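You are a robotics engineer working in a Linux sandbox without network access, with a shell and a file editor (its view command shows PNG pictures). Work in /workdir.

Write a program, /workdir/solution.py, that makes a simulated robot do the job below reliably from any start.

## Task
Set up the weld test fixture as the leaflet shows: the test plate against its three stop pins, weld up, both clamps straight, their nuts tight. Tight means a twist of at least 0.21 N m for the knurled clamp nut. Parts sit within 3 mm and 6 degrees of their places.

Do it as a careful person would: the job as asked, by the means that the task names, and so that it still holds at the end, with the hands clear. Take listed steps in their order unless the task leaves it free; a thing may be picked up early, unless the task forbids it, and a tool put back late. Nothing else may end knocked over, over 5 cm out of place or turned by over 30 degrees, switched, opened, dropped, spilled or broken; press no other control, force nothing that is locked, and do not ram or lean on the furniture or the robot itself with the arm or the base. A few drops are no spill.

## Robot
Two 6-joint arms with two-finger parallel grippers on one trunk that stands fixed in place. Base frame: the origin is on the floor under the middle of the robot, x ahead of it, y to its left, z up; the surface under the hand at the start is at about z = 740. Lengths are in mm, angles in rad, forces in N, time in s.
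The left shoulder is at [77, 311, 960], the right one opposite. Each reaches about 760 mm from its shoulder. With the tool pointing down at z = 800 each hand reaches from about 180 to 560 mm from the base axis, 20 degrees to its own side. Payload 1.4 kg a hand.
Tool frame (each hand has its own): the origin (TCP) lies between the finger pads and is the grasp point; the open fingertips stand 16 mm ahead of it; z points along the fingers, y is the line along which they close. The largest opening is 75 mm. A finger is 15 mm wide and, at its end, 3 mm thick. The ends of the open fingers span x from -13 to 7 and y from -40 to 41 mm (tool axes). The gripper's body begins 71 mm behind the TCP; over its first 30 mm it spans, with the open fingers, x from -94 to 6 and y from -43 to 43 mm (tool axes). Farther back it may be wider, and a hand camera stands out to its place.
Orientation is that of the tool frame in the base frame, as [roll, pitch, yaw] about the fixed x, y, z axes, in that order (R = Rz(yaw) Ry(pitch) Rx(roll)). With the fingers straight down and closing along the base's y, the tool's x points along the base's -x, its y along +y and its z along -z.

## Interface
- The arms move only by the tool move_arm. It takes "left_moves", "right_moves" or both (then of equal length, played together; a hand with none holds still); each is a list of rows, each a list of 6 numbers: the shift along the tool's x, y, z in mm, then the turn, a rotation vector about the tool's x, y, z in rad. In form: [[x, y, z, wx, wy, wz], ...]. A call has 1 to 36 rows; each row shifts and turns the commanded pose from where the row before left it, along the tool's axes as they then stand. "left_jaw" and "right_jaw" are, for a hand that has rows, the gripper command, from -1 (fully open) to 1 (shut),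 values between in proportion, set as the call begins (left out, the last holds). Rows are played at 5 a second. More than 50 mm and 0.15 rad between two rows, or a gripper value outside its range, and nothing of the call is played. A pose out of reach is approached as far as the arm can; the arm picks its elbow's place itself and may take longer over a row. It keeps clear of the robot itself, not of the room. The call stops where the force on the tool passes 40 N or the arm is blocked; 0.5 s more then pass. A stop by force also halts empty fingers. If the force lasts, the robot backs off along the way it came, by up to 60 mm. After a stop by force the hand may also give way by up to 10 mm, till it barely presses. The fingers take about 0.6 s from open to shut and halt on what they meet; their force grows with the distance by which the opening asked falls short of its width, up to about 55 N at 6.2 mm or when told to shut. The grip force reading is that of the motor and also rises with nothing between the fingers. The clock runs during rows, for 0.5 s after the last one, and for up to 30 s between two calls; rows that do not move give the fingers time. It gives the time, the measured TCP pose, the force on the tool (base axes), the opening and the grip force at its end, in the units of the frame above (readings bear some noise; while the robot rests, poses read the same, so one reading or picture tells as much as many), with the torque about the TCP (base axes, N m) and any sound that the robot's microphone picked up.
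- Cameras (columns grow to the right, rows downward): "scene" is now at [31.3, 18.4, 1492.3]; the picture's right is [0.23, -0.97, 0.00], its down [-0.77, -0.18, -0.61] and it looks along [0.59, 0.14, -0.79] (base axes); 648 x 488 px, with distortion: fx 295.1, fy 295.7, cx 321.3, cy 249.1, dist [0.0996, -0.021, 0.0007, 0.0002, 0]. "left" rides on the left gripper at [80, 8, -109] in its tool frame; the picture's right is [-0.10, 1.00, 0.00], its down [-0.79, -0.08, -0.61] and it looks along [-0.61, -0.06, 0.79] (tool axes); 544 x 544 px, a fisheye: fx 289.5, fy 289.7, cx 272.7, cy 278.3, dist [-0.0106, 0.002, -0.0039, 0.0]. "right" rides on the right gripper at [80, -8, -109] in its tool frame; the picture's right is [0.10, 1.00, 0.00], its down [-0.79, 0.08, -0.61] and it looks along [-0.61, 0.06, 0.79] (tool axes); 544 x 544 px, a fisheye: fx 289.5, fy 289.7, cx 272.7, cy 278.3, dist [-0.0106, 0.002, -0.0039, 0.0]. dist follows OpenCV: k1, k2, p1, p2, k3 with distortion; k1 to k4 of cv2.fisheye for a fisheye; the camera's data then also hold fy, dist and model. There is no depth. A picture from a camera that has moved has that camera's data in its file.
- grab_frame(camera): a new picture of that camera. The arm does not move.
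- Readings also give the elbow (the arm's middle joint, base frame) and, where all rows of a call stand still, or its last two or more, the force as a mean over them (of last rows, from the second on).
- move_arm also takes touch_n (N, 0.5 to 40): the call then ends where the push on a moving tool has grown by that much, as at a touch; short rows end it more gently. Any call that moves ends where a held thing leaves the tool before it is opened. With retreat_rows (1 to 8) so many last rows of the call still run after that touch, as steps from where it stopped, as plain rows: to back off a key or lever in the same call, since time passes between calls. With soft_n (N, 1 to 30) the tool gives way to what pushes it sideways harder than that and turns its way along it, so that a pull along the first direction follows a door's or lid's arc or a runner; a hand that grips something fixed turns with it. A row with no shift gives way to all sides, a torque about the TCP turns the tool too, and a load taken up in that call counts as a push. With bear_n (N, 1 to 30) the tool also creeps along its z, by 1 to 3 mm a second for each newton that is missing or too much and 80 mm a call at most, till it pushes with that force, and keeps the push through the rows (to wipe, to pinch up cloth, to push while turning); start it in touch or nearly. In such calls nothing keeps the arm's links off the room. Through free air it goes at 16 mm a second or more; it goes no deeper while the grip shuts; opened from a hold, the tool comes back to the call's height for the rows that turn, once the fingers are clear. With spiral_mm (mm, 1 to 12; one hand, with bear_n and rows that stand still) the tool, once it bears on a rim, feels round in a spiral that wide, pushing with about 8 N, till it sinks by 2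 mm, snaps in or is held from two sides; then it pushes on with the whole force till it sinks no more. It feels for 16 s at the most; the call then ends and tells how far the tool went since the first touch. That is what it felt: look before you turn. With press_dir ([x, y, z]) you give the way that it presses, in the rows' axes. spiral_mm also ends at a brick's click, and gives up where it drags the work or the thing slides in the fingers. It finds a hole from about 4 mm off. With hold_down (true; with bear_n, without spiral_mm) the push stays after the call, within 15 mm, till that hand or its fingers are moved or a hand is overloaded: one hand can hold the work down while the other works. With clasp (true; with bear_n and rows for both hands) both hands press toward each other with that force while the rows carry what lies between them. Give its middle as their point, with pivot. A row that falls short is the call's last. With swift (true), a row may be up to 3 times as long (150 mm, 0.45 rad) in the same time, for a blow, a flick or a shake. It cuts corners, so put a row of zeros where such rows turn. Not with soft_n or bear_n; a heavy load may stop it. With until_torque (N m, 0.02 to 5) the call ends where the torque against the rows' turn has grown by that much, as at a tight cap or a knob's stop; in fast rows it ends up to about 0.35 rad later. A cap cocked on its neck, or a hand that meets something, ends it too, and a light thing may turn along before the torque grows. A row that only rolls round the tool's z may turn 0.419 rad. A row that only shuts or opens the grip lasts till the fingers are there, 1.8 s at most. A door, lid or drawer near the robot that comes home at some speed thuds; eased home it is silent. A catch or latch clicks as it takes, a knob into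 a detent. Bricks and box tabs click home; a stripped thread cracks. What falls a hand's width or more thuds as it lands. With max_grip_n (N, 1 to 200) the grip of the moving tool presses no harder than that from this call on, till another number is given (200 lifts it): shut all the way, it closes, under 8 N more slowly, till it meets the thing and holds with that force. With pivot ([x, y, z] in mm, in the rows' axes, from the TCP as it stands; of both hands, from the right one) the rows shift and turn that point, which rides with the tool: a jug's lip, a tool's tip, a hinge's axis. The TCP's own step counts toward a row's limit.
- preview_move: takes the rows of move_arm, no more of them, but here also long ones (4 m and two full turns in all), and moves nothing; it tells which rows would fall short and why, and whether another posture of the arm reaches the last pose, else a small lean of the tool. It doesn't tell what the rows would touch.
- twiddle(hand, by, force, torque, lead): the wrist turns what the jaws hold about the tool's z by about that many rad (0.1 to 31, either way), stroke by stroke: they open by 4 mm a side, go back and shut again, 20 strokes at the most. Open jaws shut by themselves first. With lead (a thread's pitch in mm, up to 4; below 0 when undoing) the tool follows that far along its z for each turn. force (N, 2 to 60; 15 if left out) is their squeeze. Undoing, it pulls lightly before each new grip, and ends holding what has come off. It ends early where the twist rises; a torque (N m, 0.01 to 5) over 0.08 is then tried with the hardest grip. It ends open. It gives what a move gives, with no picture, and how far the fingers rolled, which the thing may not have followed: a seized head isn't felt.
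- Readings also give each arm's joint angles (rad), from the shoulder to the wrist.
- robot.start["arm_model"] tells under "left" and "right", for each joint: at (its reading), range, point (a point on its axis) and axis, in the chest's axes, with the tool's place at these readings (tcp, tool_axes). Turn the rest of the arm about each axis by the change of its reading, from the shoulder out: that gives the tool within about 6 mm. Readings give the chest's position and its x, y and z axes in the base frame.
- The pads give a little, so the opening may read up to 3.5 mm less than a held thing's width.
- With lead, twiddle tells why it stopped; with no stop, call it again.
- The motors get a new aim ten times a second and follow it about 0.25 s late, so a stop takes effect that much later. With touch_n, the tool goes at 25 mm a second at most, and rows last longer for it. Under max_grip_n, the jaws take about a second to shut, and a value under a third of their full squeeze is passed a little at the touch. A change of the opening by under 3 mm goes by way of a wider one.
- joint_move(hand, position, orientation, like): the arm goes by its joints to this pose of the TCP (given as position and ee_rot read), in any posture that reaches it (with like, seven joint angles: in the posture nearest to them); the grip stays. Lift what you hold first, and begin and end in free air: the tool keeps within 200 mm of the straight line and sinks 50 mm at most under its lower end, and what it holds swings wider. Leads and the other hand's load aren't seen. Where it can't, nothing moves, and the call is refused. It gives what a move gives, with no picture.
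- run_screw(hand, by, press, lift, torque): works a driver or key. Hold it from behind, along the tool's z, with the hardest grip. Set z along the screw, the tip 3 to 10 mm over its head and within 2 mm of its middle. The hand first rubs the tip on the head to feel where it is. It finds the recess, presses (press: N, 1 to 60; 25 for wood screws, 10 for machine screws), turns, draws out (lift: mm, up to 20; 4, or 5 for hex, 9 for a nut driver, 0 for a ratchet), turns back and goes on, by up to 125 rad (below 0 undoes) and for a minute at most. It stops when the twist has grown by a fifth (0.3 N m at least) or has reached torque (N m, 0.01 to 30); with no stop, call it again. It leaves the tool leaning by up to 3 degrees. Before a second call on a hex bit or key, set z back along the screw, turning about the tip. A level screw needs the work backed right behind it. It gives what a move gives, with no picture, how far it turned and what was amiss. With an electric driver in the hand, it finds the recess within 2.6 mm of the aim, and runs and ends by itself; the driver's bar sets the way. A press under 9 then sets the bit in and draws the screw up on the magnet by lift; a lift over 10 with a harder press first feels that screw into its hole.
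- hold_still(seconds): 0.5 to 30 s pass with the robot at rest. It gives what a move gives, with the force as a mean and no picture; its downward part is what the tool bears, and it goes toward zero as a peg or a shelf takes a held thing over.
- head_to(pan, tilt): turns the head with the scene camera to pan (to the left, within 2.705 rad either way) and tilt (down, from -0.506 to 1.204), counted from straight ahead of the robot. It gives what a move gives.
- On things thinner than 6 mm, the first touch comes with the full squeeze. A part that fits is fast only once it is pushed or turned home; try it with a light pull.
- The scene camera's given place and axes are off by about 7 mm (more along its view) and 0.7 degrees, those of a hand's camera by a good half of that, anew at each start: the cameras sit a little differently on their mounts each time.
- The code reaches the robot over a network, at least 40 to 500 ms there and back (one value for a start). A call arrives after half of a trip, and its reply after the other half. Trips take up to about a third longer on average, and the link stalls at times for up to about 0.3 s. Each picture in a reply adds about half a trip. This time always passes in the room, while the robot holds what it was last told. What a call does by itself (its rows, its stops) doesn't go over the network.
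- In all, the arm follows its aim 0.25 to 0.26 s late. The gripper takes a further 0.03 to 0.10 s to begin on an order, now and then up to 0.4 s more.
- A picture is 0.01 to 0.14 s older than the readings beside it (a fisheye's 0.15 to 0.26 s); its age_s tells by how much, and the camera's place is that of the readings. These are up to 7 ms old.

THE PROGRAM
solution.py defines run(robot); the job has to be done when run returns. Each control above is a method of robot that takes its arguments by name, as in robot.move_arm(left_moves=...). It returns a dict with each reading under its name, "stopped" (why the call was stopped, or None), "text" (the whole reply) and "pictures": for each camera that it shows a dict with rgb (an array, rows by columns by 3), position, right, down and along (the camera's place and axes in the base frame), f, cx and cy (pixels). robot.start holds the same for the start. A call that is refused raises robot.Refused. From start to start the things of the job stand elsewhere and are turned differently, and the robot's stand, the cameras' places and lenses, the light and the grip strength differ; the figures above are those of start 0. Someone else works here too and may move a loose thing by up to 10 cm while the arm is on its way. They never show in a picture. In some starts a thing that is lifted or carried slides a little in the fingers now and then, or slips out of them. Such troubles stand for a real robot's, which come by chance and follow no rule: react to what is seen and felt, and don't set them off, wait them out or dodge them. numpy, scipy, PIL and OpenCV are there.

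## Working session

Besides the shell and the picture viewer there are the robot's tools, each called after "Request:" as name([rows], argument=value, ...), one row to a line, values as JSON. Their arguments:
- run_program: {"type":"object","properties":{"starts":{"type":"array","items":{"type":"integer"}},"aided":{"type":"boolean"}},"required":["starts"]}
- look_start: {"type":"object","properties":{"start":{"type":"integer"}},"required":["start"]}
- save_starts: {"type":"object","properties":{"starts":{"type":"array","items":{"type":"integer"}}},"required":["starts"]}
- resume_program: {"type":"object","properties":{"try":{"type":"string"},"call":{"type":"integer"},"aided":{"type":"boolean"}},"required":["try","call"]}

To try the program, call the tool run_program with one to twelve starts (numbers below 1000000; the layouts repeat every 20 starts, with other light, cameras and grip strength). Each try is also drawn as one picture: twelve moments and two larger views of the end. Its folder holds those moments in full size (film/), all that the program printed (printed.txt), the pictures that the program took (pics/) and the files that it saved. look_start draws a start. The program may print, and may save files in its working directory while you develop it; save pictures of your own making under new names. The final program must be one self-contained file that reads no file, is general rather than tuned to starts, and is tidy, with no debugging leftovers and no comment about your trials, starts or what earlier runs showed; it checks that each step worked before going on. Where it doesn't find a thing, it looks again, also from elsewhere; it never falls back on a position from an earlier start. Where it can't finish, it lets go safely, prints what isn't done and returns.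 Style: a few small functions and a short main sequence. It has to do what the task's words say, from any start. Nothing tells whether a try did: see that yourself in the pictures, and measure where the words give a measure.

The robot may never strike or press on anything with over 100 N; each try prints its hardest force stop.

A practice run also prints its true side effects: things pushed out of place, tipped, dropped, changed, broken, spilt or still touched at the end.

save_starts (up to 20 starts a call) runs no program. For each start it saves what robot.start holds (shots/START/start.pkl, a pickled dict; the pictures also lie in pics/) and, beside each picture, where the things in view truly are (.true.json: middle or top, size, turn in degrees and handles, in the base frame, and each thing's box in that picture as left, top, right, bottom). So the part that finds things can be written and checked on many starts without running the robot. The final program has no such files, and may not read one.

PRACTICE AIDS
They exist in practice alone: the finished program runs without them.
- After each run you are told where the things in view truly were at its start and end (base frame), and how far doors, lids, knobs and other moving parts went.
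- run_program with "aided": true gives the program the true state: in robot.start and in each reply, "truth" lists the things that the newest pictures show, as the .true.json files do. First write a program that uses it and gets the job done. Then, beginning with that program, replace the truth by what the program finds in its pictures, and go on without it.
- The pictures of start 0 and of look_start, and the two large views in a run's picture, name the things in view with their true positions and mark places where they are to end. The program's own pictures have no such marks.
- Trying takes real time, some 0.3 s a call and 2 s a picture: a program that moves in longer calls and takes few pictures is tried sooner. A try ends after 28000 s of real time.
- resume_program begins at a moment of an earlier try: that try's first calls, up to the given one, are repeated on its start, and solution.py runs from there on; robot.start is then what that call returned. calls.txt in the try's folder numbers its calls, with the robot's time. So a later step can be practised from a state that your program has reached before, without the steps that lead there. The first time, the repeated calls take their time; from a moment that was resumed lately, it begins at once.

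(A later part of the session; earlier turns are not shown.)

```bash
cd /workdir && grep -h "mount" runs/039_start*/log.txt; ./lg 039_start140 0 130 "travel|watch|find " | cut -c1-150 | head -70; grep STEP runs/039_start140/log.txt | head -9 | tr '\n' ';'; python3 - <<'EOF'
import re,glob,numpy as np
for d in sorted(glob.glob('/workdir/runs/039_*')):
    L=open(d+'/log.txt').read(); s=d[-8:]
    for side in('left','right'):
        m=re.findall(r'look %s (False|[\d.]+)'%side,L); v=[float(x) for x in m if x!='False']
        s+='  %s n%d fail %d med %.2f'%(side,len(m),m.count('False'),np.median(v))
    print(s)
EOF
```

```text
9 mount left 0.74 [-0.4 -4.7 -5.3 -0.5 -0.1  0.2]
34 mount right 0.77 [ 3.  -1.5  8.7 -0.5 -0.   0.6]
8 mount left 0.77 [-2.4 -4.6 -9.2 -1.  -0.1 -0.1]
33 mount right 0.77 [-0.9  2.3  5.  -0.9 -0.1  0.2]
8 mount left 0.75 [ 0.   0.5 -5.3 -0.8  0.   0. ]
33 mount right 0.79 [ 1.   0.1  0.4 -1.2 -0.1 -0.3]
10 mount left 0.75 [-1.7  0.5  1.6 -0.9  0.1  0.4]
35 mount right 0.76 [-2.9 -0.2 -0.9 -1.  -0.2 -0.3]
10 mount left 0.70 [-3.1 -1.1 -9.3 -0.8  0.1 -0.5]
35 mount right 0.76 [ 2.8 -2.7  0.  -1.  -0.1 -0.6]
9 mount left 0.76 [ 3.8 -3.6 -5.3 -0.7  0.1  0.3]
34 mount right 0.74 [-1.2 -2.7 -1.1 -0.6 -0.1 -0.1]
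9 mount left 0.62 [-1.3 -1.  -7.8 -0.9  0.1  0. ]
34 mount right 0.72 [-0.4  2.1  6.9 -0.8 -0.2 -0.1]
9 mount left 0.74 [ 5.6 -2.6 -7.5 -0.8  0.2  0.1]
34 mount right 0.78 [-2.7 -5.3 -7.5 -1.1 -0.2 -0.2]
9 mount left 0.74 [-1.9 -0.6  9.8 -0.5 -0.2  0.2]
34 mount right 0.73 [-0.9  1.1 -0.1 -0.9 -0.2  0.1]
8 mount left 0.79 [ 3.2 -1.7  4.1 -1.2 -0.  -0.2]
33 mount right 0.77 [-1.2 -1.7  0.2 -1.   0.1  0. ]
8 mount left 0.65 [ 1.7 -2.8  5.9 -0.7  0.1 -0. ]
33 mount right 0.65 [ 3.1 -3.6 -0.2 -0.6 -0.1 -0.3]
8 mount left 0.80 [ 0.6 -4.   1.7 -1.2  0.1  0.1]
33 mount right 0.80 [ 0.4 -0.4  7.7 -0.7 -0.2 -0.5]
2   leaflet [196.5 -52.1 -22.   -0.    0.   -3. ]
8 mount left 0.75 [ 0.   0.5 -5.3 -0.8  0.   0. ]
11   look left 0.79/143 [-0.3 -7.6  3.6 -0.  -0.2  0.5]
14   look left 0.75/229 [1.  0.6 2.3 0.1 0.1 0.2]
17   look left 0.90/310 [ 1.5  3.6 -1.5  1.2 -0.5  0.2]
20   look left 0.71/217 [-0.1 -0.4  0.4 -0.1  0.3 -0. ]
23   look left 0.86/159 [-0.3 -0.1  0.6  0.   0.  -0.1]
26   look left 0.77/97 [-0.2 -1.6  0.3 -0.1  0.1 -0.1]
33 mount right 0.79 [ 1.   0.1  0.4 -1.2 -0.1 -0.3]
36   look right 0.64/129 [-0.7 15.6  4.3  3.1 -6.   1. ]
39   look right 0.58/158 [-0.3 -2.9  1.1 -0.4 -0.6  0. ]
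42   DOUBT
42   look right 0.84/281 [  2.4 -18.4   1.2  -0.5   1.    1.4]
45   look right 0.53/159 [-1.7  1.8  2.8  0.5  0.2  0.4]
48   look right 0.67/124 [ 2.9 -3.2 -1.1 -0.4  0.1 -0.3]
51   look right 0.77/72 [ 0.7 -1.2  0.4 -0.1 -0.2 -0.1]
54 CHECKPOINT survey
54 STEP button [ -9. -40.   0.]
54   plan button left take 0.6 on 0.5 direct 1.1 from [448 225 767] h-25 t42 to [607   4 767] h-41 t42 True
58   look left 0.81/164 [ 0.2  1.4  0.5 -0.   0.   0.1]
58   refit rack 0.84/384 [ 0.6 -0.2  0.5 -0.  -0.   0.1] [480.2 233.5 762.5]
58   refit button 0.77/33 [-0.1 -0.1 -0.   0.   0.   0. ] [448.6 225.1 762.5]
61   look left 0.78/102 [-0.8 -0.6 -0.4  0.   0.1 -0.1]
61   refit rack 0.85/310 [ 0.3  0.   0.4  0.   0.  -0. ] [480.5 233.6 762.8]
61   refit button 0.73/29 [ 0.4  0.1 -0.   0.   0.  -0. ] [449.3 225.3 762.8]
63   at grasp [-0.6 -0.2  1.  -0.1 -0.1 -0. ] [-0.5  0.   1. ]
64   closed [-0.2 -0.   0.4 -0.   0.   0. ] [-1.1  0.   1. ] 16.4
69   DOUBT
69   look right 0.76/192 [  4.3 -13.1   1.5   1.    1.1   1.2]
70   look left 0.78/284 [-0.2 -0.   0.3  0.   0.1 -0. ]
70   measure button 1.5 0 0 0.86/40 [-0.2  0.3  1.6 -0.5 -0.5 -0. ]
74   look right 0.78/186 [ 0. -0. -0. -0.  0.  0.]
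75   look left 0.78/271 [-0.4 -0.5  0.  -0.   0.  -0.1]
75   measure button 0.7 0 0 0.86/40 [ 0.2 -0.2  0.2 -0.2 -0.2 -0. ]
75   hover [-0.3  0.6 16.4 -0.2 -0.1  0.1] [-4.2  2.   0. ]
76   rub 10.3 [0. 0.] [-0.4 -0.7  6.3 -0.2 -0.   0.1] [-3.8  1.7  1.1]
77   rub 4 [0. 0.] [ 0.3 -0.7  1.1 -0.4 -0.2 -0.1] [-4.5  1.4  2.5]
82   look left 0.85/302 [-0.2  0.4 -0.7  0.  -0.   0. ]
83   look right 0.78/192 [-0.  0. -0.  0.  0.  0.]
83   refit button 0.80/56 [ 0.1 -0.1 -0.2  0.   0.  -0. ] [606.8   4.3 761.8]
83   RESULT button [ 0.1 -0.1 -0.2  0.   0.  -0. ]
83 CHECKPOINT button
83 STEP button [12.  0.  0.]
83   plan button left take 0.4 on 0.4 direct 0.9 from [467 263 768] h-1 t36 to [627  45 767] h-17 t36 True
88   look left 0.80/194 [-0.4 -0.9  0.7 -0.   0.  -0.1]
88   refit rack 0.83/361 [-0.6 -0.1  0.  -0.  -0.   0.1] [479.9 233.5 762.9]
88   refit button 0.78/34 [-0.   0.1 -0.   0.   0.   0. ] [466.2 263.3 762.9]
91   look left 0.77/155 [ 0.2  0.1 -0.   0.   0.   0. ]
91   refit rack 0.81/296 [ 0.2 -0.   0.1 -0.  -0.  -0.1] [480.1 233.4 763. ]
91   refit button 0.69/28 [ 0.3  0.  -0.   0.   0.   0. ] [466.8 263.3 763. ]
93   at grasp [-0.6 -0.1  0.5 -0.1  0.2  0. ] [0.1 0.  2.1]
94   closed [-0.2 -0.2 -0.4 -0.1  0.2  0. ] [-1.3  0.6  0.8] 16.4
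98   look right 0.76/200 [-0.   0.1 -0.   0.   0.   0. ]
99   look left 0.79/350 [ 0.2  1.7  0.4 -0.1 -0.1  0.1]
99   measure button 1.5 0 0 0.89/39 [ 0.7 -0.2  1.4  0.1  0.3 -0. ]
103   look right 0.74/188 [-0.  0. -0.  0.  0.  0.]
104   look left 0.77/327 [-0.5 -0.5 -0.2  0.  -0.  -0.1]
104   measure button 0.7 0 0 0.89/33 [ 0.  -0.2  0.3 -0.   0.  -0. ]
104   hover [-1.8 -0.9 15.  -0.   0.4 -0.1] [ 1.8 -0.3  0.1]
105   rub 10.3 [0. 0.] [ 0.1 -0.3  6.6 -0.1  0.1  0. ] [-2.4  1.7  0.3]
106   rub 4 [0. 0.] [ 0.7 -0.5  0.1 -0.1  0.  -0. ] [-1.2  0.3  3.6]
112   look left 0.82/370 [-0.  -0.1 -0.1  0.  -0.  -0. ]
113   look right 0.74/193 [-0.  0.  0.  0.  0.  0.]
113   refit button 0.92/55 [ 0.9 -0.6 -0.2  0.   0.   0. ] [628.1  44.  761.8]
113   RESULT button [ 0.9 -0.6 -0.2  0.   0.   0. ]
113 CHECKPOINT button
113 STEP button [-9. 40.  0.]
113   plan button left take 0.5 on 0.8 direct 1.3 from [484 301 768] h-1 t51 to [606  84 767] h13 t51 True
118   look left 0.79/177 [-0.7 -0.8 -0.2 -0.   0.1 -0.1]
118   refit rack 0.91/337 [-0.5  0.4 -0.   0.  -0.  -0. ] [479.6 233.8 763. ]
54 STEP button [ -9. -40.   0.];83 STEP button [12.  0.  0.];113 STEP button [-9. 40.  0.];142 STEP pin [ 32.3 -26.    0. ];172 STEP pin [32.3 26.   0. ];477 STEP pin [-19.   62.3   0. ];512 STEP post [   0. -106.    0.];545 STEP post [  0. 106.   0.];576 STEP plate [ 0.  0. 14.];start136  left n111 fail 2 med 0.77  right n113 fail 10 med 0.77
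start139  left n129 fail 6 med 0.82  right n122 fail 4 med 0.81
start140  left n168 fail 10 med 0.76  right n150 fail 11 med 0.62
start141  left n123 fail 6 med 0.83  right n95 fail 3 med 0.81
start143  left n101 fail 3 med 0.83  right n97 fail 0 med 0.78
start144  left n116 fail 4 med 0.80  right n106 fail 8 med 0.81
start145  left n115 fail 10 med 0.71  right n105 fail 5 med 0.69
start147  left n135 fail 2 med 0.82  right n140 fail 11 med 0.81
start150  left n129 fail 4 med 0.84  right n114 fail 7 med 0.80
start152  left n113 fail 4 med 0.85  right n108 fail 10 med 0.79
start153  left n107 fail 2 med 0.66  right n109 fail 12 med 0.69
start154  left n108 fail 0 med 0.84  right n122 fail 10 med 0.83
```

```bash
cd /workdir && rm -f tmp/a.png; cat dev/pics.py | head -5; grep -E "^(63[0-9]|64[0-9]|650|66[89]|171[0-2]|178[0-5]|200[01]) " runs/039_start140/log.txt | grep -v "travel\|short\|watch" | cut -c1-140
```

```text
"""pics.py RUN:call[:x:y:w] ... -> tmp/a.png (picture taken at that call)"""
import sys; sys.path.insert(0,'/workdir/dev')
from replay import *
import re
def picture(run,call):
633   look left 0.73/204 [-1.7 -1.1  0.2 -0.1 -0.  -0.1]
634   look right 0.52/143 [-0.  -0.1 -0.  -0.  -0.   0. ]
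634   refit plate 0.48/106 [ 1.1 -4.8 -0.   0.   0.   0.3] [611.8  33.6 776. ]
634   gaps [ 3.8  4.1 11.2] [ -3.5 -10.9  -0.    0.    0.    0.3]
634   push plate left 5.9 mm cost 0.5 [-10   1  -5] h-11 t45
640   look left 0.76/212 [ 1.6  1.8  0.2 -0.   0.   0.1]
646   pushed [ 5.2 -1.7 -0.4 -0.4  0.9 -0.2] [-6.1  2.4  1. ]
649   look left 0.75/227 [ 0.2 -0.6 -0.6 -0.   0.  -0.1]
650   look right 0.55/145 [-0.8  2.8  0.4  0.   0.1  0.2]
650   refit plate 0.46/90 [-2.7 -7.5  0.  -0.   0.  -4. ] [612.6  36.9 776. ]
650   refit plate 0.46/89 [-3.   3.6 -0.  -0.   0.  -4.1] [612.4  36.9 776. ]
650   refit plate 0.46/90 [ 0.4  3.3 -0.  -0.   0.  -4.6] [612.2  36.9 776. ]
650   gaps [4.7 0.8 6.4] [-3.1 -7.5 -0.  -0.   0.  -4.3]
650   push plate right 8.4 mm cost 1.2 [-4 -9 -6] h55 t51
668   look left 0.75/253 [-0.7  0.2  0.1  0.  -0.1 -0.1]
669   look right False [0. 0. 0. 0. 0. 0.]
669   refit plate 0.68/175 [ -1.  -11.8   0.   -0.    0.   -4.6] [614.3  32.6 776. ]
669   refit plate 0.69/176 [-1.  -5.4  0.  -0.   0.  -4.5] [614.3  32.6 776. ]
669   refit plate 0.65/168 [ 1.9 -4.3  0.  -0.  -0.  -0.3] [614.1  32.6 776. ]
669   gaps [ 2.4 -1.7 10.5] [ -1.  -11.8   0.   -0.    0.   -4.5]
669   push plate right 12.5 mm cost 1.5 [-4 -8 -6] h49 t51
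1711   look left 0.86/178 [ 0.3  0.7 -0.4  0.   0.   0. ]
1712   look right 0.65/110 [-0.1  0.1  0.   0.   0.   0. ]
1712   refit plate 0.47/116 [ 1.5  5.2  0.  -0.  -0.  -2.3] [616.   49.6 776. ]
1712   gaps [ 0.9 -1.5 -5.9] [ 0.7  5.2  0.  -0.  -0.  -2.6]
1782   look left 0.77/181 [-0.   0.2 -0.2 -0.  -0.  -0. ]
1783   look right 0.69/142 [-0.4 -2.2  0.6 -0.1  0.   0.2]
1783   refit nut 0.80/111 [-0.9  0.5 -0.1 -0.  -0.  -0. ] [613.6 123.  807.9]
1784   look left 0.75/182 [-0.  0.  0. -0. -0.  0.]
1785   look right 0.69/143 [-0.  -0.   0.1  0.  -0.   0. ]
1785   refit plate 0.59/131 [ -0.4 -10.7  -0.    0.   -0.    1. ] [615.6  38.9 776. ]
1785   after plate [ 0.3 -5.5 -0.   0.  -0.  -1.6]
1785   strokes -1 left 45.0 [ 42. -77.]
2000   look left 0.68/114 [ 0. -0. -0. -0. -0. -0.]
2001   look right False [0. 0. 0. 0. 0. 0.]
2001   refit plate 0.65/46 [ 0.8 -2.2 -0.   0.  -0.  -0.4] [616.4  36.7 776. ]
2001   gaps [-0.1 -1.9  7.3] [ 1.1 -7.7 -0.   0.  -0.  -2. ]
2001   push plate right 9.3 mm cost 2.6 [-4 -7 -7] h37 t60
```

```bash
cd /workdir && ls && wc -l src/* && cat src/f_cell.py
```

```text
build.py
dev
lg
old
pics
runs
shots
solution.py
src
start0
tmp
   102 src/a_geometry.py
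   187 src/b_models.py
   162 src/c_vision.py
   281 src/d_arm.py
   132 src/e_finding.py
   164 src/f_cell.py
   111 src/g_survey.py
   141 src/h_planning.py
   212 src/i_handling.py
    78 src/ii_dislodging.py
   148 src/j_steps.py
   248 src/jj_shield.py
   140 src/k_main.py
  2106 total
# ---------------------------------------------------------------- seeing and moving in the work cell

def line(A, B, step=12., turn=.1):
    """Poses along the straight way from A to B."""
    twist = twist_between(A, B)
    n = int(max(norm(twist[:3]) / step, norm(twist[3:]) / turn)) + 1
    return np.array([nudged(A, twist * s) for s in np.linspace(0, 1, n + 1)])


def raised(T, height):
    return shifted(T, UP * height)


class Cell:
    """The robot and what it knows of the things on the bench."""

    def __init__(self, robot):
        self.robot = robot
        self.arms = self.left, self.right = Arm(robot, "left"), Arm(robot, "right")
        self.left.other, self.right.other = self.right, self.left
        self.fixture = make("fixture")
        self.things, self.placed, self.calibrated = [make("trunk", np.eye(4))], [], False
        self.displaced = {}  # where things stood before the work shifted them

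    def without(self, *bodies):
        return [b for b in self.things if b not in bodies]

    def scene_picture(self, pan=0.):
        self.robot.head_to(pan=pan, tilt=.95)
        view = View(self.robot.grab_frame(camera="scene")["pictures"]["scene"])
        if self.fixture in self.things:
            self.anchor(view, np.array([12, 12, 3, .002, .002, .012]), frame=self.fixture.T)
        view.hands = [arm.body() for arm in self.arms]
        return view

    def picture(self, arm):
        """A hand picture, taken once both arms have come to rest."""
        for _ in range(8):
            if arm.settled and arm.other.settled:
                break
            reply = self.robot.hold_still(seconds=.5)
            for each in self.arms:
                each.settled = norm(each.reading[:3, 3] - reply[each.side + "_position"]) < .8
                each.take(reply)
                each.estimate()
        view = View(self.robot.grab_frame(camera=arm.side)["pictures"][arm.side])
        arm.reading = view.T @ inv(arm.given_mount)
        return arm.carry(view)

    def anchor(self, view, spread, enough=.5, frame=None):
        """Corrects the view's pose by the fixture, if that shows well."""
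        before = [(mover, mover.T) for mover in (view, *view.hands)]
        fit = Fit([view], [self.fixture], self.things, spread, of_camera=True, frame=frame)
        if fit.share > enough and fit.count > 40:
            return fit
        for mover, T in before:
            mover.T = T
        return None

    def look(self, arm):
        """A hand picture; where it shows the fixture, it also calibrates the arm."""
        view = self.picture(arm)
        #D was = arm.T
        for doubt, enough in ((0, .5), (7, .65)):
            fit = self.anchor(view, 1.3 * arm.calibration.spread(arm.reading) + doubt * Calibration.DRIFT_SIZE, enough)
            if fit:
                arm.calibration.observe(arm.reading, view.T @ inv(arm.mount), fit.information, doubt)
                view.anchored = True
                #D if doubt: note("  DOUBT")
                break
        #D arm.estimate(); note("  look", arm.side, bool(fit) and "%.2f/%d" % (fit.share, fit.count), tw(was, arm.T))
        return arm.carry(view)

    def clearance(self, arm, tools, opening, things, load=None, floor=BENCH_Z):
        """For each tool pose, the room in mm between each bit of the hand or its load and the things or bench."""
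        centres, radii, wanted = arm.spheres(tools, opening)
        radii = radii + wanted
        if load is not None:
            centres = np.concatenate([centres, load @ tools[:, :3, :3].transpose(0, 2, 1) + tools[:, None, :3, 3]], 1)
            radii = np.r_[radii, np.full(len(load), 8)]  # the arm sags under it
        room = np.minimum(centres[..., 2] - floor - radii, 25)
        radii = np.broadcast_to(radii, room.shape)
        for body in things:
            local = apply(inv(body.T), centres)
            for solid in body.solids:
                near = norm(local - solid.middle) < solid.radius + radii + room
                room[near] = np.minimum(room[near], solid.distance(local[near]) - radii[near] - 12 * (body.kind == "hand"))
        return room

    def route(self, arm, goal, height):
        """Up to a height, drawn in as far as reach demands, across by the joints, and down to the goal."""
        def top(T):
            inward = unit((arm.shoulder - apply(T, -WRIST_TO_TOOL)) * (1, 1, 0))
            poses = shifted(raised(T, max(height - T[2, 3], 0)), np.outer(range(0, 150, 5), inward))
            return poses[np.minimum(arm.calibration.joints_for(poses)[1], min(arm.calibration.joints_for(T)[1], 0)).argmax()]

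        start = arm.calibration.true_pose(arm.command)
        tops = top(start), top(goal)
        joints = inverse(np.array(tops), arm.sign)[0]
        across = forward(np.linspace(*joints, int(np.abs(joints[1] - joints[0]).max() / .03) + 2), arm.sign)[0]
        return np.concatenate([line(start, tops[0]), across, line(tops[1], goal)])

    def ready_jaws(self, arm, opening):
        """Lifts the hand until nothing is in the fingers' way, and sets their opening."""
        tools = shifted(arm.T, np.outer(range(0, 90, 10), UP))
        room = np.min([self.clearance(arm, tools, width, self.things).min(1) for width in np.linspace(arm.opening, opening, 6)], 0)
        level = np.minimum(room, 4).argmax()
        if level:
            arm.move(tools[level], step=15)
        arm.set_jaws(opening, 2)

    def travel(self, arm, goal, opening=None, make_way=True):
        """Moves by the lowest way that keeps clear of everything; the other arm makes way or is avoided."""
        if opening is not None and abs(opening - arm.opening) > 2:
            self.ready_jaws(arm, opening)
        things, best = self.without(arm.held) + ([] if make_way else [arm.other.body()]), (-np.inf, None)
        for height in (0, 810, 830, 855, 880, 920, 970, 1030):
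            path = self.route(arm, goal, height)
            room = self.clearance(arm, path, arm.opening, things, arm.load()).min(1)
            gone = np.r_[0, np.cumsum(norm(np.diff(path[:, :2, 3], axis=0)))]
            wanted = np.minimum(np.minimum(room[0] + .3 * gone, room[-1] + .3 * (gone[-1] - gone)) - 4, 15)
            spare = arm.calibration.joints_for(path)[1]
            merit = min((room - wanted).min(), 100 * (spare.min() - min(spare[0], spare[-1], 0) + .08))
            best = best_of([best, (merit, path)])
            if merit >= 0:
                break
        #D note("  travel", arm.side, goal[:3, 3], "top %.0f" % best[1][:, 2, 3].max(), "merit %.1f" % best[0])
        if best[0] < -14:
            raise Trouble(f"no free way for the {arm.side} arm")
        if make_way and self.clearance(arm, best[1], arm.opening, [arm.other.body()], arm.load(), floor=0).min() < 8:
            self.park(arm.other)
        arm.follow(best[1])
        if arm.stopped:
            raise Trouble(f"the {arm.side} arm was stopped on its way")

    def park(self, arm):
        goal = aimed((260, 460 * arm.sign, 990), 0, 0)
        if norm(arm.T[:3, 3] - goal[:3, 3]) > 40:
            self.travel(arm, goal, make_way=False)

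    def calibrate(self, arm):
        """Learns where the camera sits by the fingers, and where the arm is by the fixture."""
        views, side = [], arm.sign
        for place, heading, tilt in (((-200, 220, 170), -45, 10), ((-90, 150, 130), -45, 30), ((-130, 50, 130), -10, 35),
                                     ((-40, 170, 130), -60, 50), ((-230, 120, 120), -30, 20), ((-150, 300, 130), -60, 15)):
            self.travel(arm, aimed(apply(self.fixture.T, np.multiply(place, (1, side, 1))), side * heading * DEG, tilt * DEG), 75)
            views.append(self.look(arm))
        if sum(view.anchored for view in views) < 3:
            raise Trouble(f"the {arm.side} camera does not find the fixture")

    def find_mount(self, arm):
        """Fits the open fingers to the hand's own pictures of the bare bench."""
        views = []
        for y in (440, 360):
            self.travel(arm, aimed((330, y * arm.sign, 920), 0, -15 * DEG), 75)
            views.append(self.picture(arm))
            views[-1].T, views[-1].hands = arm.given_mount, []
        model = Body("fingers", fingers(arm.opening, "black"), T=np.eye(4))
        fit = Fit(views, [model], [], np.array([5, 5, 5, .007, .007, .007]), frame=arm.given_mount)
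        #D note("mount", arm.side, "%.2f" % fit.share, fit.change * U6)
        if fit.share > .4:
            arm.mount = inv(model.T) @ arm.given_mount
```

```bash
cd /workdir && cat src/d_arm.py
```

```text
# ---------------------------------------------------------------- arm kinematics

JOINT_RANGE = np.array([(-2.58, 3.02), (-1.53, 2.05), (.24, 3.05), (-1.53, 1.53), (.04, 3.10), (-2.05, 2.05)])
UPPER_ARM, FOREARM, ELBOW_STRAIGHT, WRIST_LINK = 264., 252.2, .2402, 74.
LEFT_SHOULDER, WRIST_TO_TOOL = np.array([60., 300., 960.]), np.array([44., 0., 166.4])
FLIP = np.diag([-1., 1, -1])


def forward(q, sign):
    """Tool poses, and the places of elbow, wrist pitch joint, wrist and wrist motor, for joint angles."""
    q = np.moveaxis(np.asarray(q), -1, 0)
    out = np.stack([np.cos(q[0]), -sign * np.sin(q[0]), 0 * q[0]], -1)
    pitch = q[1] + q[2] + q[3]

    def link(length, angle):
        return length * (np.sin(angle)[..., None] * out + np.cos(angle)[..., None] * UP)

    elbow = LEFT_SHOULDER * (1, sign, 1) + 20 * out + link(UPPER_ARM, q[1])
    knuckle = elbow + link(FOREARM, q[1] + q[2] - ELBOW_STRAIGHT)
    wrist = knuckle + link(WRIST_LINK, pitch)
    R = (Rotation.from_euler("ZYX", np.stack([-sign * q[0], pitch - np.pi, sign * (q[4] - np.pi / 2)], -1))
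         * Rotation.from_rotvec(sign * q[5][..., None] * UP)).as_matrix() @ FLIP
    return pose(R, wrist + R @ WRIST_TO_TOOL), (elbow, knuckle, wrist, wrist + link(75, pitch - np.pi / 2))


def inverse(T, sign, offsets=0.):
    """Joint angles for tool poses, and how far (rad) they stay from limits and full stretch."""
    R = T[..., :3, :3]
    wrist = T[..., :3, 3] - R @ WRIST_TO_TOOL - LEFT_SHOULDER * (1, sign, 1)
    heading = np.arctan2(wrist[..., 1], wrist[..., 0])
    rest = (Rotation.from_rotvec(-heading[..., None] * UP) * Rotation.from_matrix(R @ FLIP)).as_matrix()
    pitch = np.arctan2(rest[..., 0, 2], rest[..., 2, 2]) + np.pi
    swing, roll = -np.arcsin(rest[..., 1, 2].clip(-1, 1)), np.arctan2(rest[..., 1, 0], rest[..., 1, 1])
    x, z = norm(wrist[..., :2]) - 20 - WRIST_LINK * np.sin(pitch), wrist[..., 2] - WRIST_LINK * np.cos(pitch)
    cosine = (x * x + z * z - UPPER_ARM ** 2 - FOREARM ** 2) / (2 * UPPER_ARM * FOREARM)
    bend = np.arccos(cosine.clip(-1, 1))
    lift = np.arctan2(x, z) - np.arctan2(FOREARM * np.sin(bend), UPPER_ARM + FOREARM * np.cos(bend))
    elbow = bend + ELBOW_STRAIGHT
    q = np.stack([-sign * heading, lift, elbow, pitch - lift - elbow, sign * swing + np.pi / 2, sign * roll], -1) - offsets
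    spare = np.minimum(q - JOINT_RANGE[:, 0], JOINT_RANGE[:, 1] - q) - (.1, .1, .3, .08, .15, .08)
    return q, spare.min(-1) - np.maximum(cosine - 1, 0) * 10


class Calibration:
    """Kalman filter for how the true tool pose differs from the one that the motors report.

    Its state holds joint offsets, shift and lean of the arm's base, sag under weight, a tool offset, a drift that
    fades as the arm moves, and for the first joint, which no weight preloads, the backlash and where it stands in it.
    """
    OFFSET, SHIFT, LEAN, SAG, TOOL, DRIFT = (slice(*ends) for ends in itertools.pairwise((0, 6, 9, 11, 16, 22, 28)))
    BACKLASH, SLACK = 28, 29
    DRIFT_SIZE = np.array([.7, .7, .7, .002, .002, .002])

    def __init__(self, sign):
        self.sign, self.state = sign, np.zeros(30)
        self.state[self.SAG], self.state[self.BACKLASH] = (-.003, -.003, -.003, -.008, -.002), .0025
        self.cov = np.diag(np.r_[.015, .015, .015, .05, .03, .02, 10, 10, 8, .008, .008, .001, .003, .003, .004, .001,
                                 2, 2, 2.5, [.006] * 3, self.DRIFT_SIZE, .0006, .002] ** 2)

    def joint_errors(self, q, state):
        heights = forward(q + np.eye(7, 6, -1) * 1e-3, self.sign)[0][:, 2] @ (-44, 0, -110, 1)
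        levers, sag = (heights[1:] - heights[0]) * 10, state[self.SAG]
        errors = state[self.OFFSET] + np.r_[state[self.SLACK], sag[:4] * levers[1:5], 0]
        errors[4] += sag[4] * np.tanh(levers[4] / .05)
        return errors

    def base(self, state):
        """The base's shift is counted so that joint offsets cancel in the middle of the workspace."""
        middle = np.array([.2, .6, 1.4, .9, 1.57, .2])
        read, true = forward([middle, middle + state[self.OFFSET]], self.sign)[0][:, :3, 3]
        return turned(pose(p=state[self.SHIFT] + read - true), np.r_[state[self.LEAN], 0], read)

    def true_pose(self, reading, change=0.):
        state, q = self.state + change, inverse(reading, self.sign)[0]
        T = forward(q + self.joint_errors(q + state[self.OFFSET], state), self.sign)[0]
        return nudged(self.base(state) @ T, state[self.TOOL] + state[self.DRIFT])

    def joints_for(self, T):
        bare = inv(self.base(self.state)) @ T @ inv(nudged(np.eye(4), self.state[self.TOOL] + self.state[self.DRIFT]))
        return inverse(bare, self.sign, self.state[self.OFFSET])

    def eased(self, T):
        """Joint angles for a pose, with the tool leaned about its fingertips, or else drawn in, until the elbow is bent.

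        Near full stretch the hand strays from its readings, the sooner the more the wrist's reading is off.
        """
        least, pinch = ELBOW_STRAIGHT + .05 + 1.25 * abs(self.state[self.OFFSET][3]) ** .5, apply(T, PINCH)
        axis = unit(np.cross(pinch - LEFT_SHOULDER * (1, self.sign, 1), UP))
        for lean in np.arange(0, 3.6, .1) * DEG:
            q = self.joints_for(turned(T, axis * lean, pinch))[0]
            if q[2] > least:
                break
        return q + max(least - q[2], 0) * np.array([0, -.5, 1, -.5, 0, 0])

    def commands_for(self, start, poses):
        """Commands that take up the backlash where the first joint must turn, and else rest in its middle."""
        commands, yaw = [], self.joints_for(start)[0][0]
        for q in map(self.eased, poses):
            way = np.sign(q[0] - yaw) * (abs(q[0] - yaw) > .0007)
            yaw, links = q[0] if way else yaw, q + self.state[self.OFFSET]
            motors = links - self.joint_errors(links, self.state)
            motors[0] = q[0] + way * self.state[self.BACKLASH]
            commands.append(forward(motors, self.sign)[0])
        return commands

    def moved(self, distance, yaw_steps):
        keep = np.exp(-.02 - distance / 100)
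        change, noise = np.eye(30), np.zeros(30)
        change[self.DRIFT] *= keep
        noise[self.DRIFT] = self.DRIFT_SIZE * np.sqrt(1 - keep ** 2)
        slack, backlash = self.state[[self.SLACK, self.BACKLASH]]
        noise[self.SLACK] = .0004
        for step in yaw_steps:
            slack -= step
            if abs(slack) > backlash:
                side, noise[self.SLACK] = (.2 * np.sign(step), .002) if abs(step) > .012 else (np.sign(slack), .0005)
                slack, change[self.SLACK] = side * backlash, side * change[self.BACKLASH]
        self.state, self.cov = change @ self.state, change @ self.cov @ change.T + np.diag(noise ** 2)
        self.state[self.SLACK] = slack

    def slopes(self, reading):
        T = self.true_pose(reading)
        return np.stack([twist_between(T, self.true_pose(reading, d)) for d in np.eye(30) * 1e-4], 1) * 1e4

    def spread(self, reading):
        H = self.slopes(reading)
        return np.sqrt(np.diag(H @ self.cov @ H.T))

    def observe(self, reading, seen, information, doubt):
        """Takes in a tool pose seen by the camera; doubt says how many times more drift than usual was needed to find it."""
        H = self.slopes(reading)
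        self.cov[self.DRIFT, self.DRIFT] += np.diag(doubt * self.DRIFT_SIZE) ** 2
        noise = np.linalg.inv(information + np.diag([1e-3] * 3 + [10] * 3)) + np.diag([.1] * 3 + [.0005] * 3) ** 2
        gain = self.cov @ H.T @ np.linalg.inv(H @ self.cov @ H.T + noise)
        self.state = self.state + gain @ twist_between(self.true_pose(reading), seen)
        self.cov = self.cov - gain @ H @ self.cov


# ---------------------------------------------------------------- one arm

STILL = [0.] * 6


def rows_between(A, B, step, turn, sign):
    """Rows for move_arm that lead straight from pose A to pose B, slowly where the elbow has much to do or is nearly straight."""
    twist, bends = twist_between(A, B), inverse(np.array([A, B]), sign)[0][:, 2] - ELBOW_STRAIGHT
    n = int(max(norm(twist[:3]) / step, norm(twist[3:]) / turn, 220 * np.ptp(bends) / step, 6 * np.ptp(1 / bends.clip(.2)))) + 1
    return [np.r_[rot(-twist[3:] * i / n) @ twist[:3], twist[3:]] / n for i in range(n)]


def rounded(rows):
    """Rows in the robot's own steps of 0.1 mm; what is rounded off goes into the next row that moves."""
    rest = np.eye(4)
    for row in np.array(rows):
        rest = nudged(rest, row)
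        row = np.r_[rest[:3, 3].round(1), rotvec(rest[:3, :3]).round(4)] if row.any() else row
        rest = inv(nudged(np.eye(4), row)) @ rest
        yield row.tolist()


class Arm:
    """An arm with its gripper and camera. T is the best estimate of the true tool pose."""

    def __init__(self, robot, side):
        self.robot, self.side, self.sign = robot, side, 1 if side == "left" else -1
        self.calibration, self.shoulder = Calibration(self.sign), LEFT_SHOULDER * (1, self.sign, 1)
        self.held = self.grip = self.least_opening = self.other = None
        self.take(robot.start)
        self.estimate()
        self.command, self.free_moves, self.settled = self.reading, 0, True
        self.given_mount = self.mount = inv(self.reading) @ View(robot.start["pictures"][side]).T

    def take(self, reply):
        self.reading = pose(Rotation.from_euler("xyz", reply[self.side + "_ee_rot"]).as_matrix(),
                            reply[self.side + "_position"])
        self.opening, self.torque = reply[self.side + "_grip_width"], reply[self.side + "_ft_torque"]
        self.stopped = reply["stopped"]
        #D self.force = np.array(reply[self.side + "_ft_force"])

    def estimate(self):
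        self.T = self.calibration.true_pose(self.reading)
        if self.held:
            self.held.T = self.T @ self.grip

    def carry(self, view):
        """Sets a view of this hand's camera where the arm now holds it."""
        self.estimate()
        view.T, view.hands = self.T @ self.mount, [self.body(), self.other.body()]
        return view

    def load(self):
        return apply(self.grip, self.held.outline()) if self.held else None

    def play(self, rows, opening=None, **options):
        """Plays rows from the commanded pose on, and keeps track of that pose."""
        if opening is not None:
            options[self.side + "_jaw"] = float(np.clip(1 - opening / 37.5, -1, 1))
        for start in range(0, len(rows), 36):
            batch, before, self.settled = list(rounded(rows[start:start + 36])), self.reading, False
            path = list(itertools.accumulate(np.array(batch), nudged, initial=self.command))
            self.take(self.robot.move_arm(**{self.side + "_moves": batch}, **options))
            self.command = self.reading if self.stopped else path[-1]
            yaws = inverse(np.array([before, *([] if self.stopped else path[1:-1]), self.reading]), self.sign)[0][:, 0]
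            self.calibration.moved(sum(norm(row[:3]) + 150 * norm(row[3:]) for row in batch), np.diff(yaws))
            self.estimate()
            if self.stopped:
                self.free_moves = 0
                break
        if self.held and self.opening < self.least_opening:
            part, self.held = self.held, None
            raise Lost(part)

    def move(self, *poses, step=30., turn=.13, wait=0, rest=0, free=True, **options):
        """Goes straight through true tool poses. In free air the reading corrects the remembered command."""
        aims = [self.command] + self.calibration.commands_for(self.T, poses)
        rows = [row for a, b in itertools.pairwise(aims) for row in rows_between(a, b, step, turn, self.sign)]
        self.play([STILL] * wait + rows + [STILL] * rest, **options)
        if free:
            self.free_moves += 1
            miss = twist_between(self.command, self.reading)
            self.command = nudged(self.command, miss * (.7 if norm(miss[:3]) > 7 else 1 / min(self.free_moves + 1, 15)))

    def follow(self, path):
        """Goes along closely spaced poses, skipping those that a row can span, and slows down at the end."""
        kept = [path[0]]
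        for here, ahead in itertools.pairwise(path[1:]):
            twist = twist_between(kept[-1], ahead)
            if norm(twist[:3]) > 25 or norm(twist[3:]) > .11:
                kept.append(here)
        last = twist_between(kept[-1], path[-1])
        self.move(*kept[1:], *(nudged(kept[-1], last * s) for s in (.65, 1)), rest=1)

    def reach(self, T, step=4.):
        """Moves, then aims beyond the pose by as much as the soft joints fall short of it; gives that aim."""
        aim, short = T, np.zeros(3)
        for _ in range(3):
            aim = shifted(aim, np.clip(.8 * short, (-12, -12, -1), 12))
            self.move(aim, step=step, free=False)
            short = (apply(T, PINCH) - apply(self.T, PINCH)) * (1, 1, .6)
            if norm(short) < 1.5 or self.stopped:
                break
        return aim

    def set_jaws(self, opening, rows=3, **options):
        self.play([STILL] * rows, opening, **options)

    def body(self, T=None):
        """The hand and forearm as solids, for hiding things in pictures and for keeping clear of them."""
        T = self.T if T is None else T
        elbow, knuckle, wrist, motor = (apply(inv(T), p) for p in forward(inverse(T, self.sign)[0], self.sign)[1])
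        half = max(self.opening / 2 + 34, 45)
        lens, behind = apply(self.mount, [(0, 0, -.5), (0, 0, -22)])
        return Body("hand", [*fingers(self.opening), prism(rectangle(-94, 8, -half, half), -72, -52, "hand"),
                             prism(rectangle(-94, 6, -45, 45), -101, -72, "hand"),
                             prism(circle(33, -44, 0, 8), -200, -101, "hand"),
                             beam(lens - 2 * self.mount[:3, 2], behind, 11), beam(behind, np.array([-20., 0, -125]), 5),
                             beam(elbow, knuckle, 40), beam(knuckle, wrist, 48),
                             beam(wrist, 1.45 * motor - .45 * wrist, 40)], T=T)

    def spheres(self, tools, opening):
        """Centres (for each tool pose), radii and wanted clearances of spheres that cover the hand and forearm."""
        rows = []
        for z in (14, 9, 4, -2, -9, -17, -26, -36, -46, -56):
            far, inner, outer = (np.interp(-z, [-f[0] for f in FINGER], [f[i] for f in FINGER]) for i in (1, 2, 3))
            r = min((outer - inner) / 2, 6)
            rows += [(x, side * (opening / 2 + y), z, r) for side in (1, -1)
                     for x in np.linspace(far + r, 6.5 - r, int((6.5 - far) / (5 + r)) + 2)
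                     for y in np.linspace(inner + r, outer - r, int((outer - inner) / 12.1) + 1)]
        half = max(opening / 2 + 24, 35)
        rows += [(x, y, -62, 11) for x in np.linspace(-84, -2, 6) for y in np.linspace(-half, half, 8)]
        rows += [(x, y, -86, 16) for x in np.linspace(-79, -9, 4) for y in np.linspace(-30, 30, 4)]
        rows += [(-44, 0, z, 33) for z in (-115, -140, -166)]
        camera = apply(self.mount, list(itertools.product((-5.5, 5.5), (-5.5, 5.5), (-4, -15))))
        rows += [(*c, 5.5) for c in camera] + [(*c, 7) for c in np.linspace(camera.mean(0), (-20, 0, -125), 10)]
        rows = np.array(rows)
        elbow, knuckle, wrist, motor = forward(inverse(tools, self.sign)[0], self.sign)[1]
        links = np.stack([motor, knuckle, (knuckle + wrist) / 2, .75 * knuckle + .25 * elbow, (knuckle + elbow) / 2], 1)
        centres = np.concatenate([rows[:, :3] @ tools[:, :3, :3].transpose(0, 2, 1) + tools[:, None, :3, 3], links], 1)
        return centres, np.r_[rows[:, 3], [48] * 5], np.r_[np.minimum(1 + .08 * (14 - rows[:, 2]), 10), [15] * 5]
```

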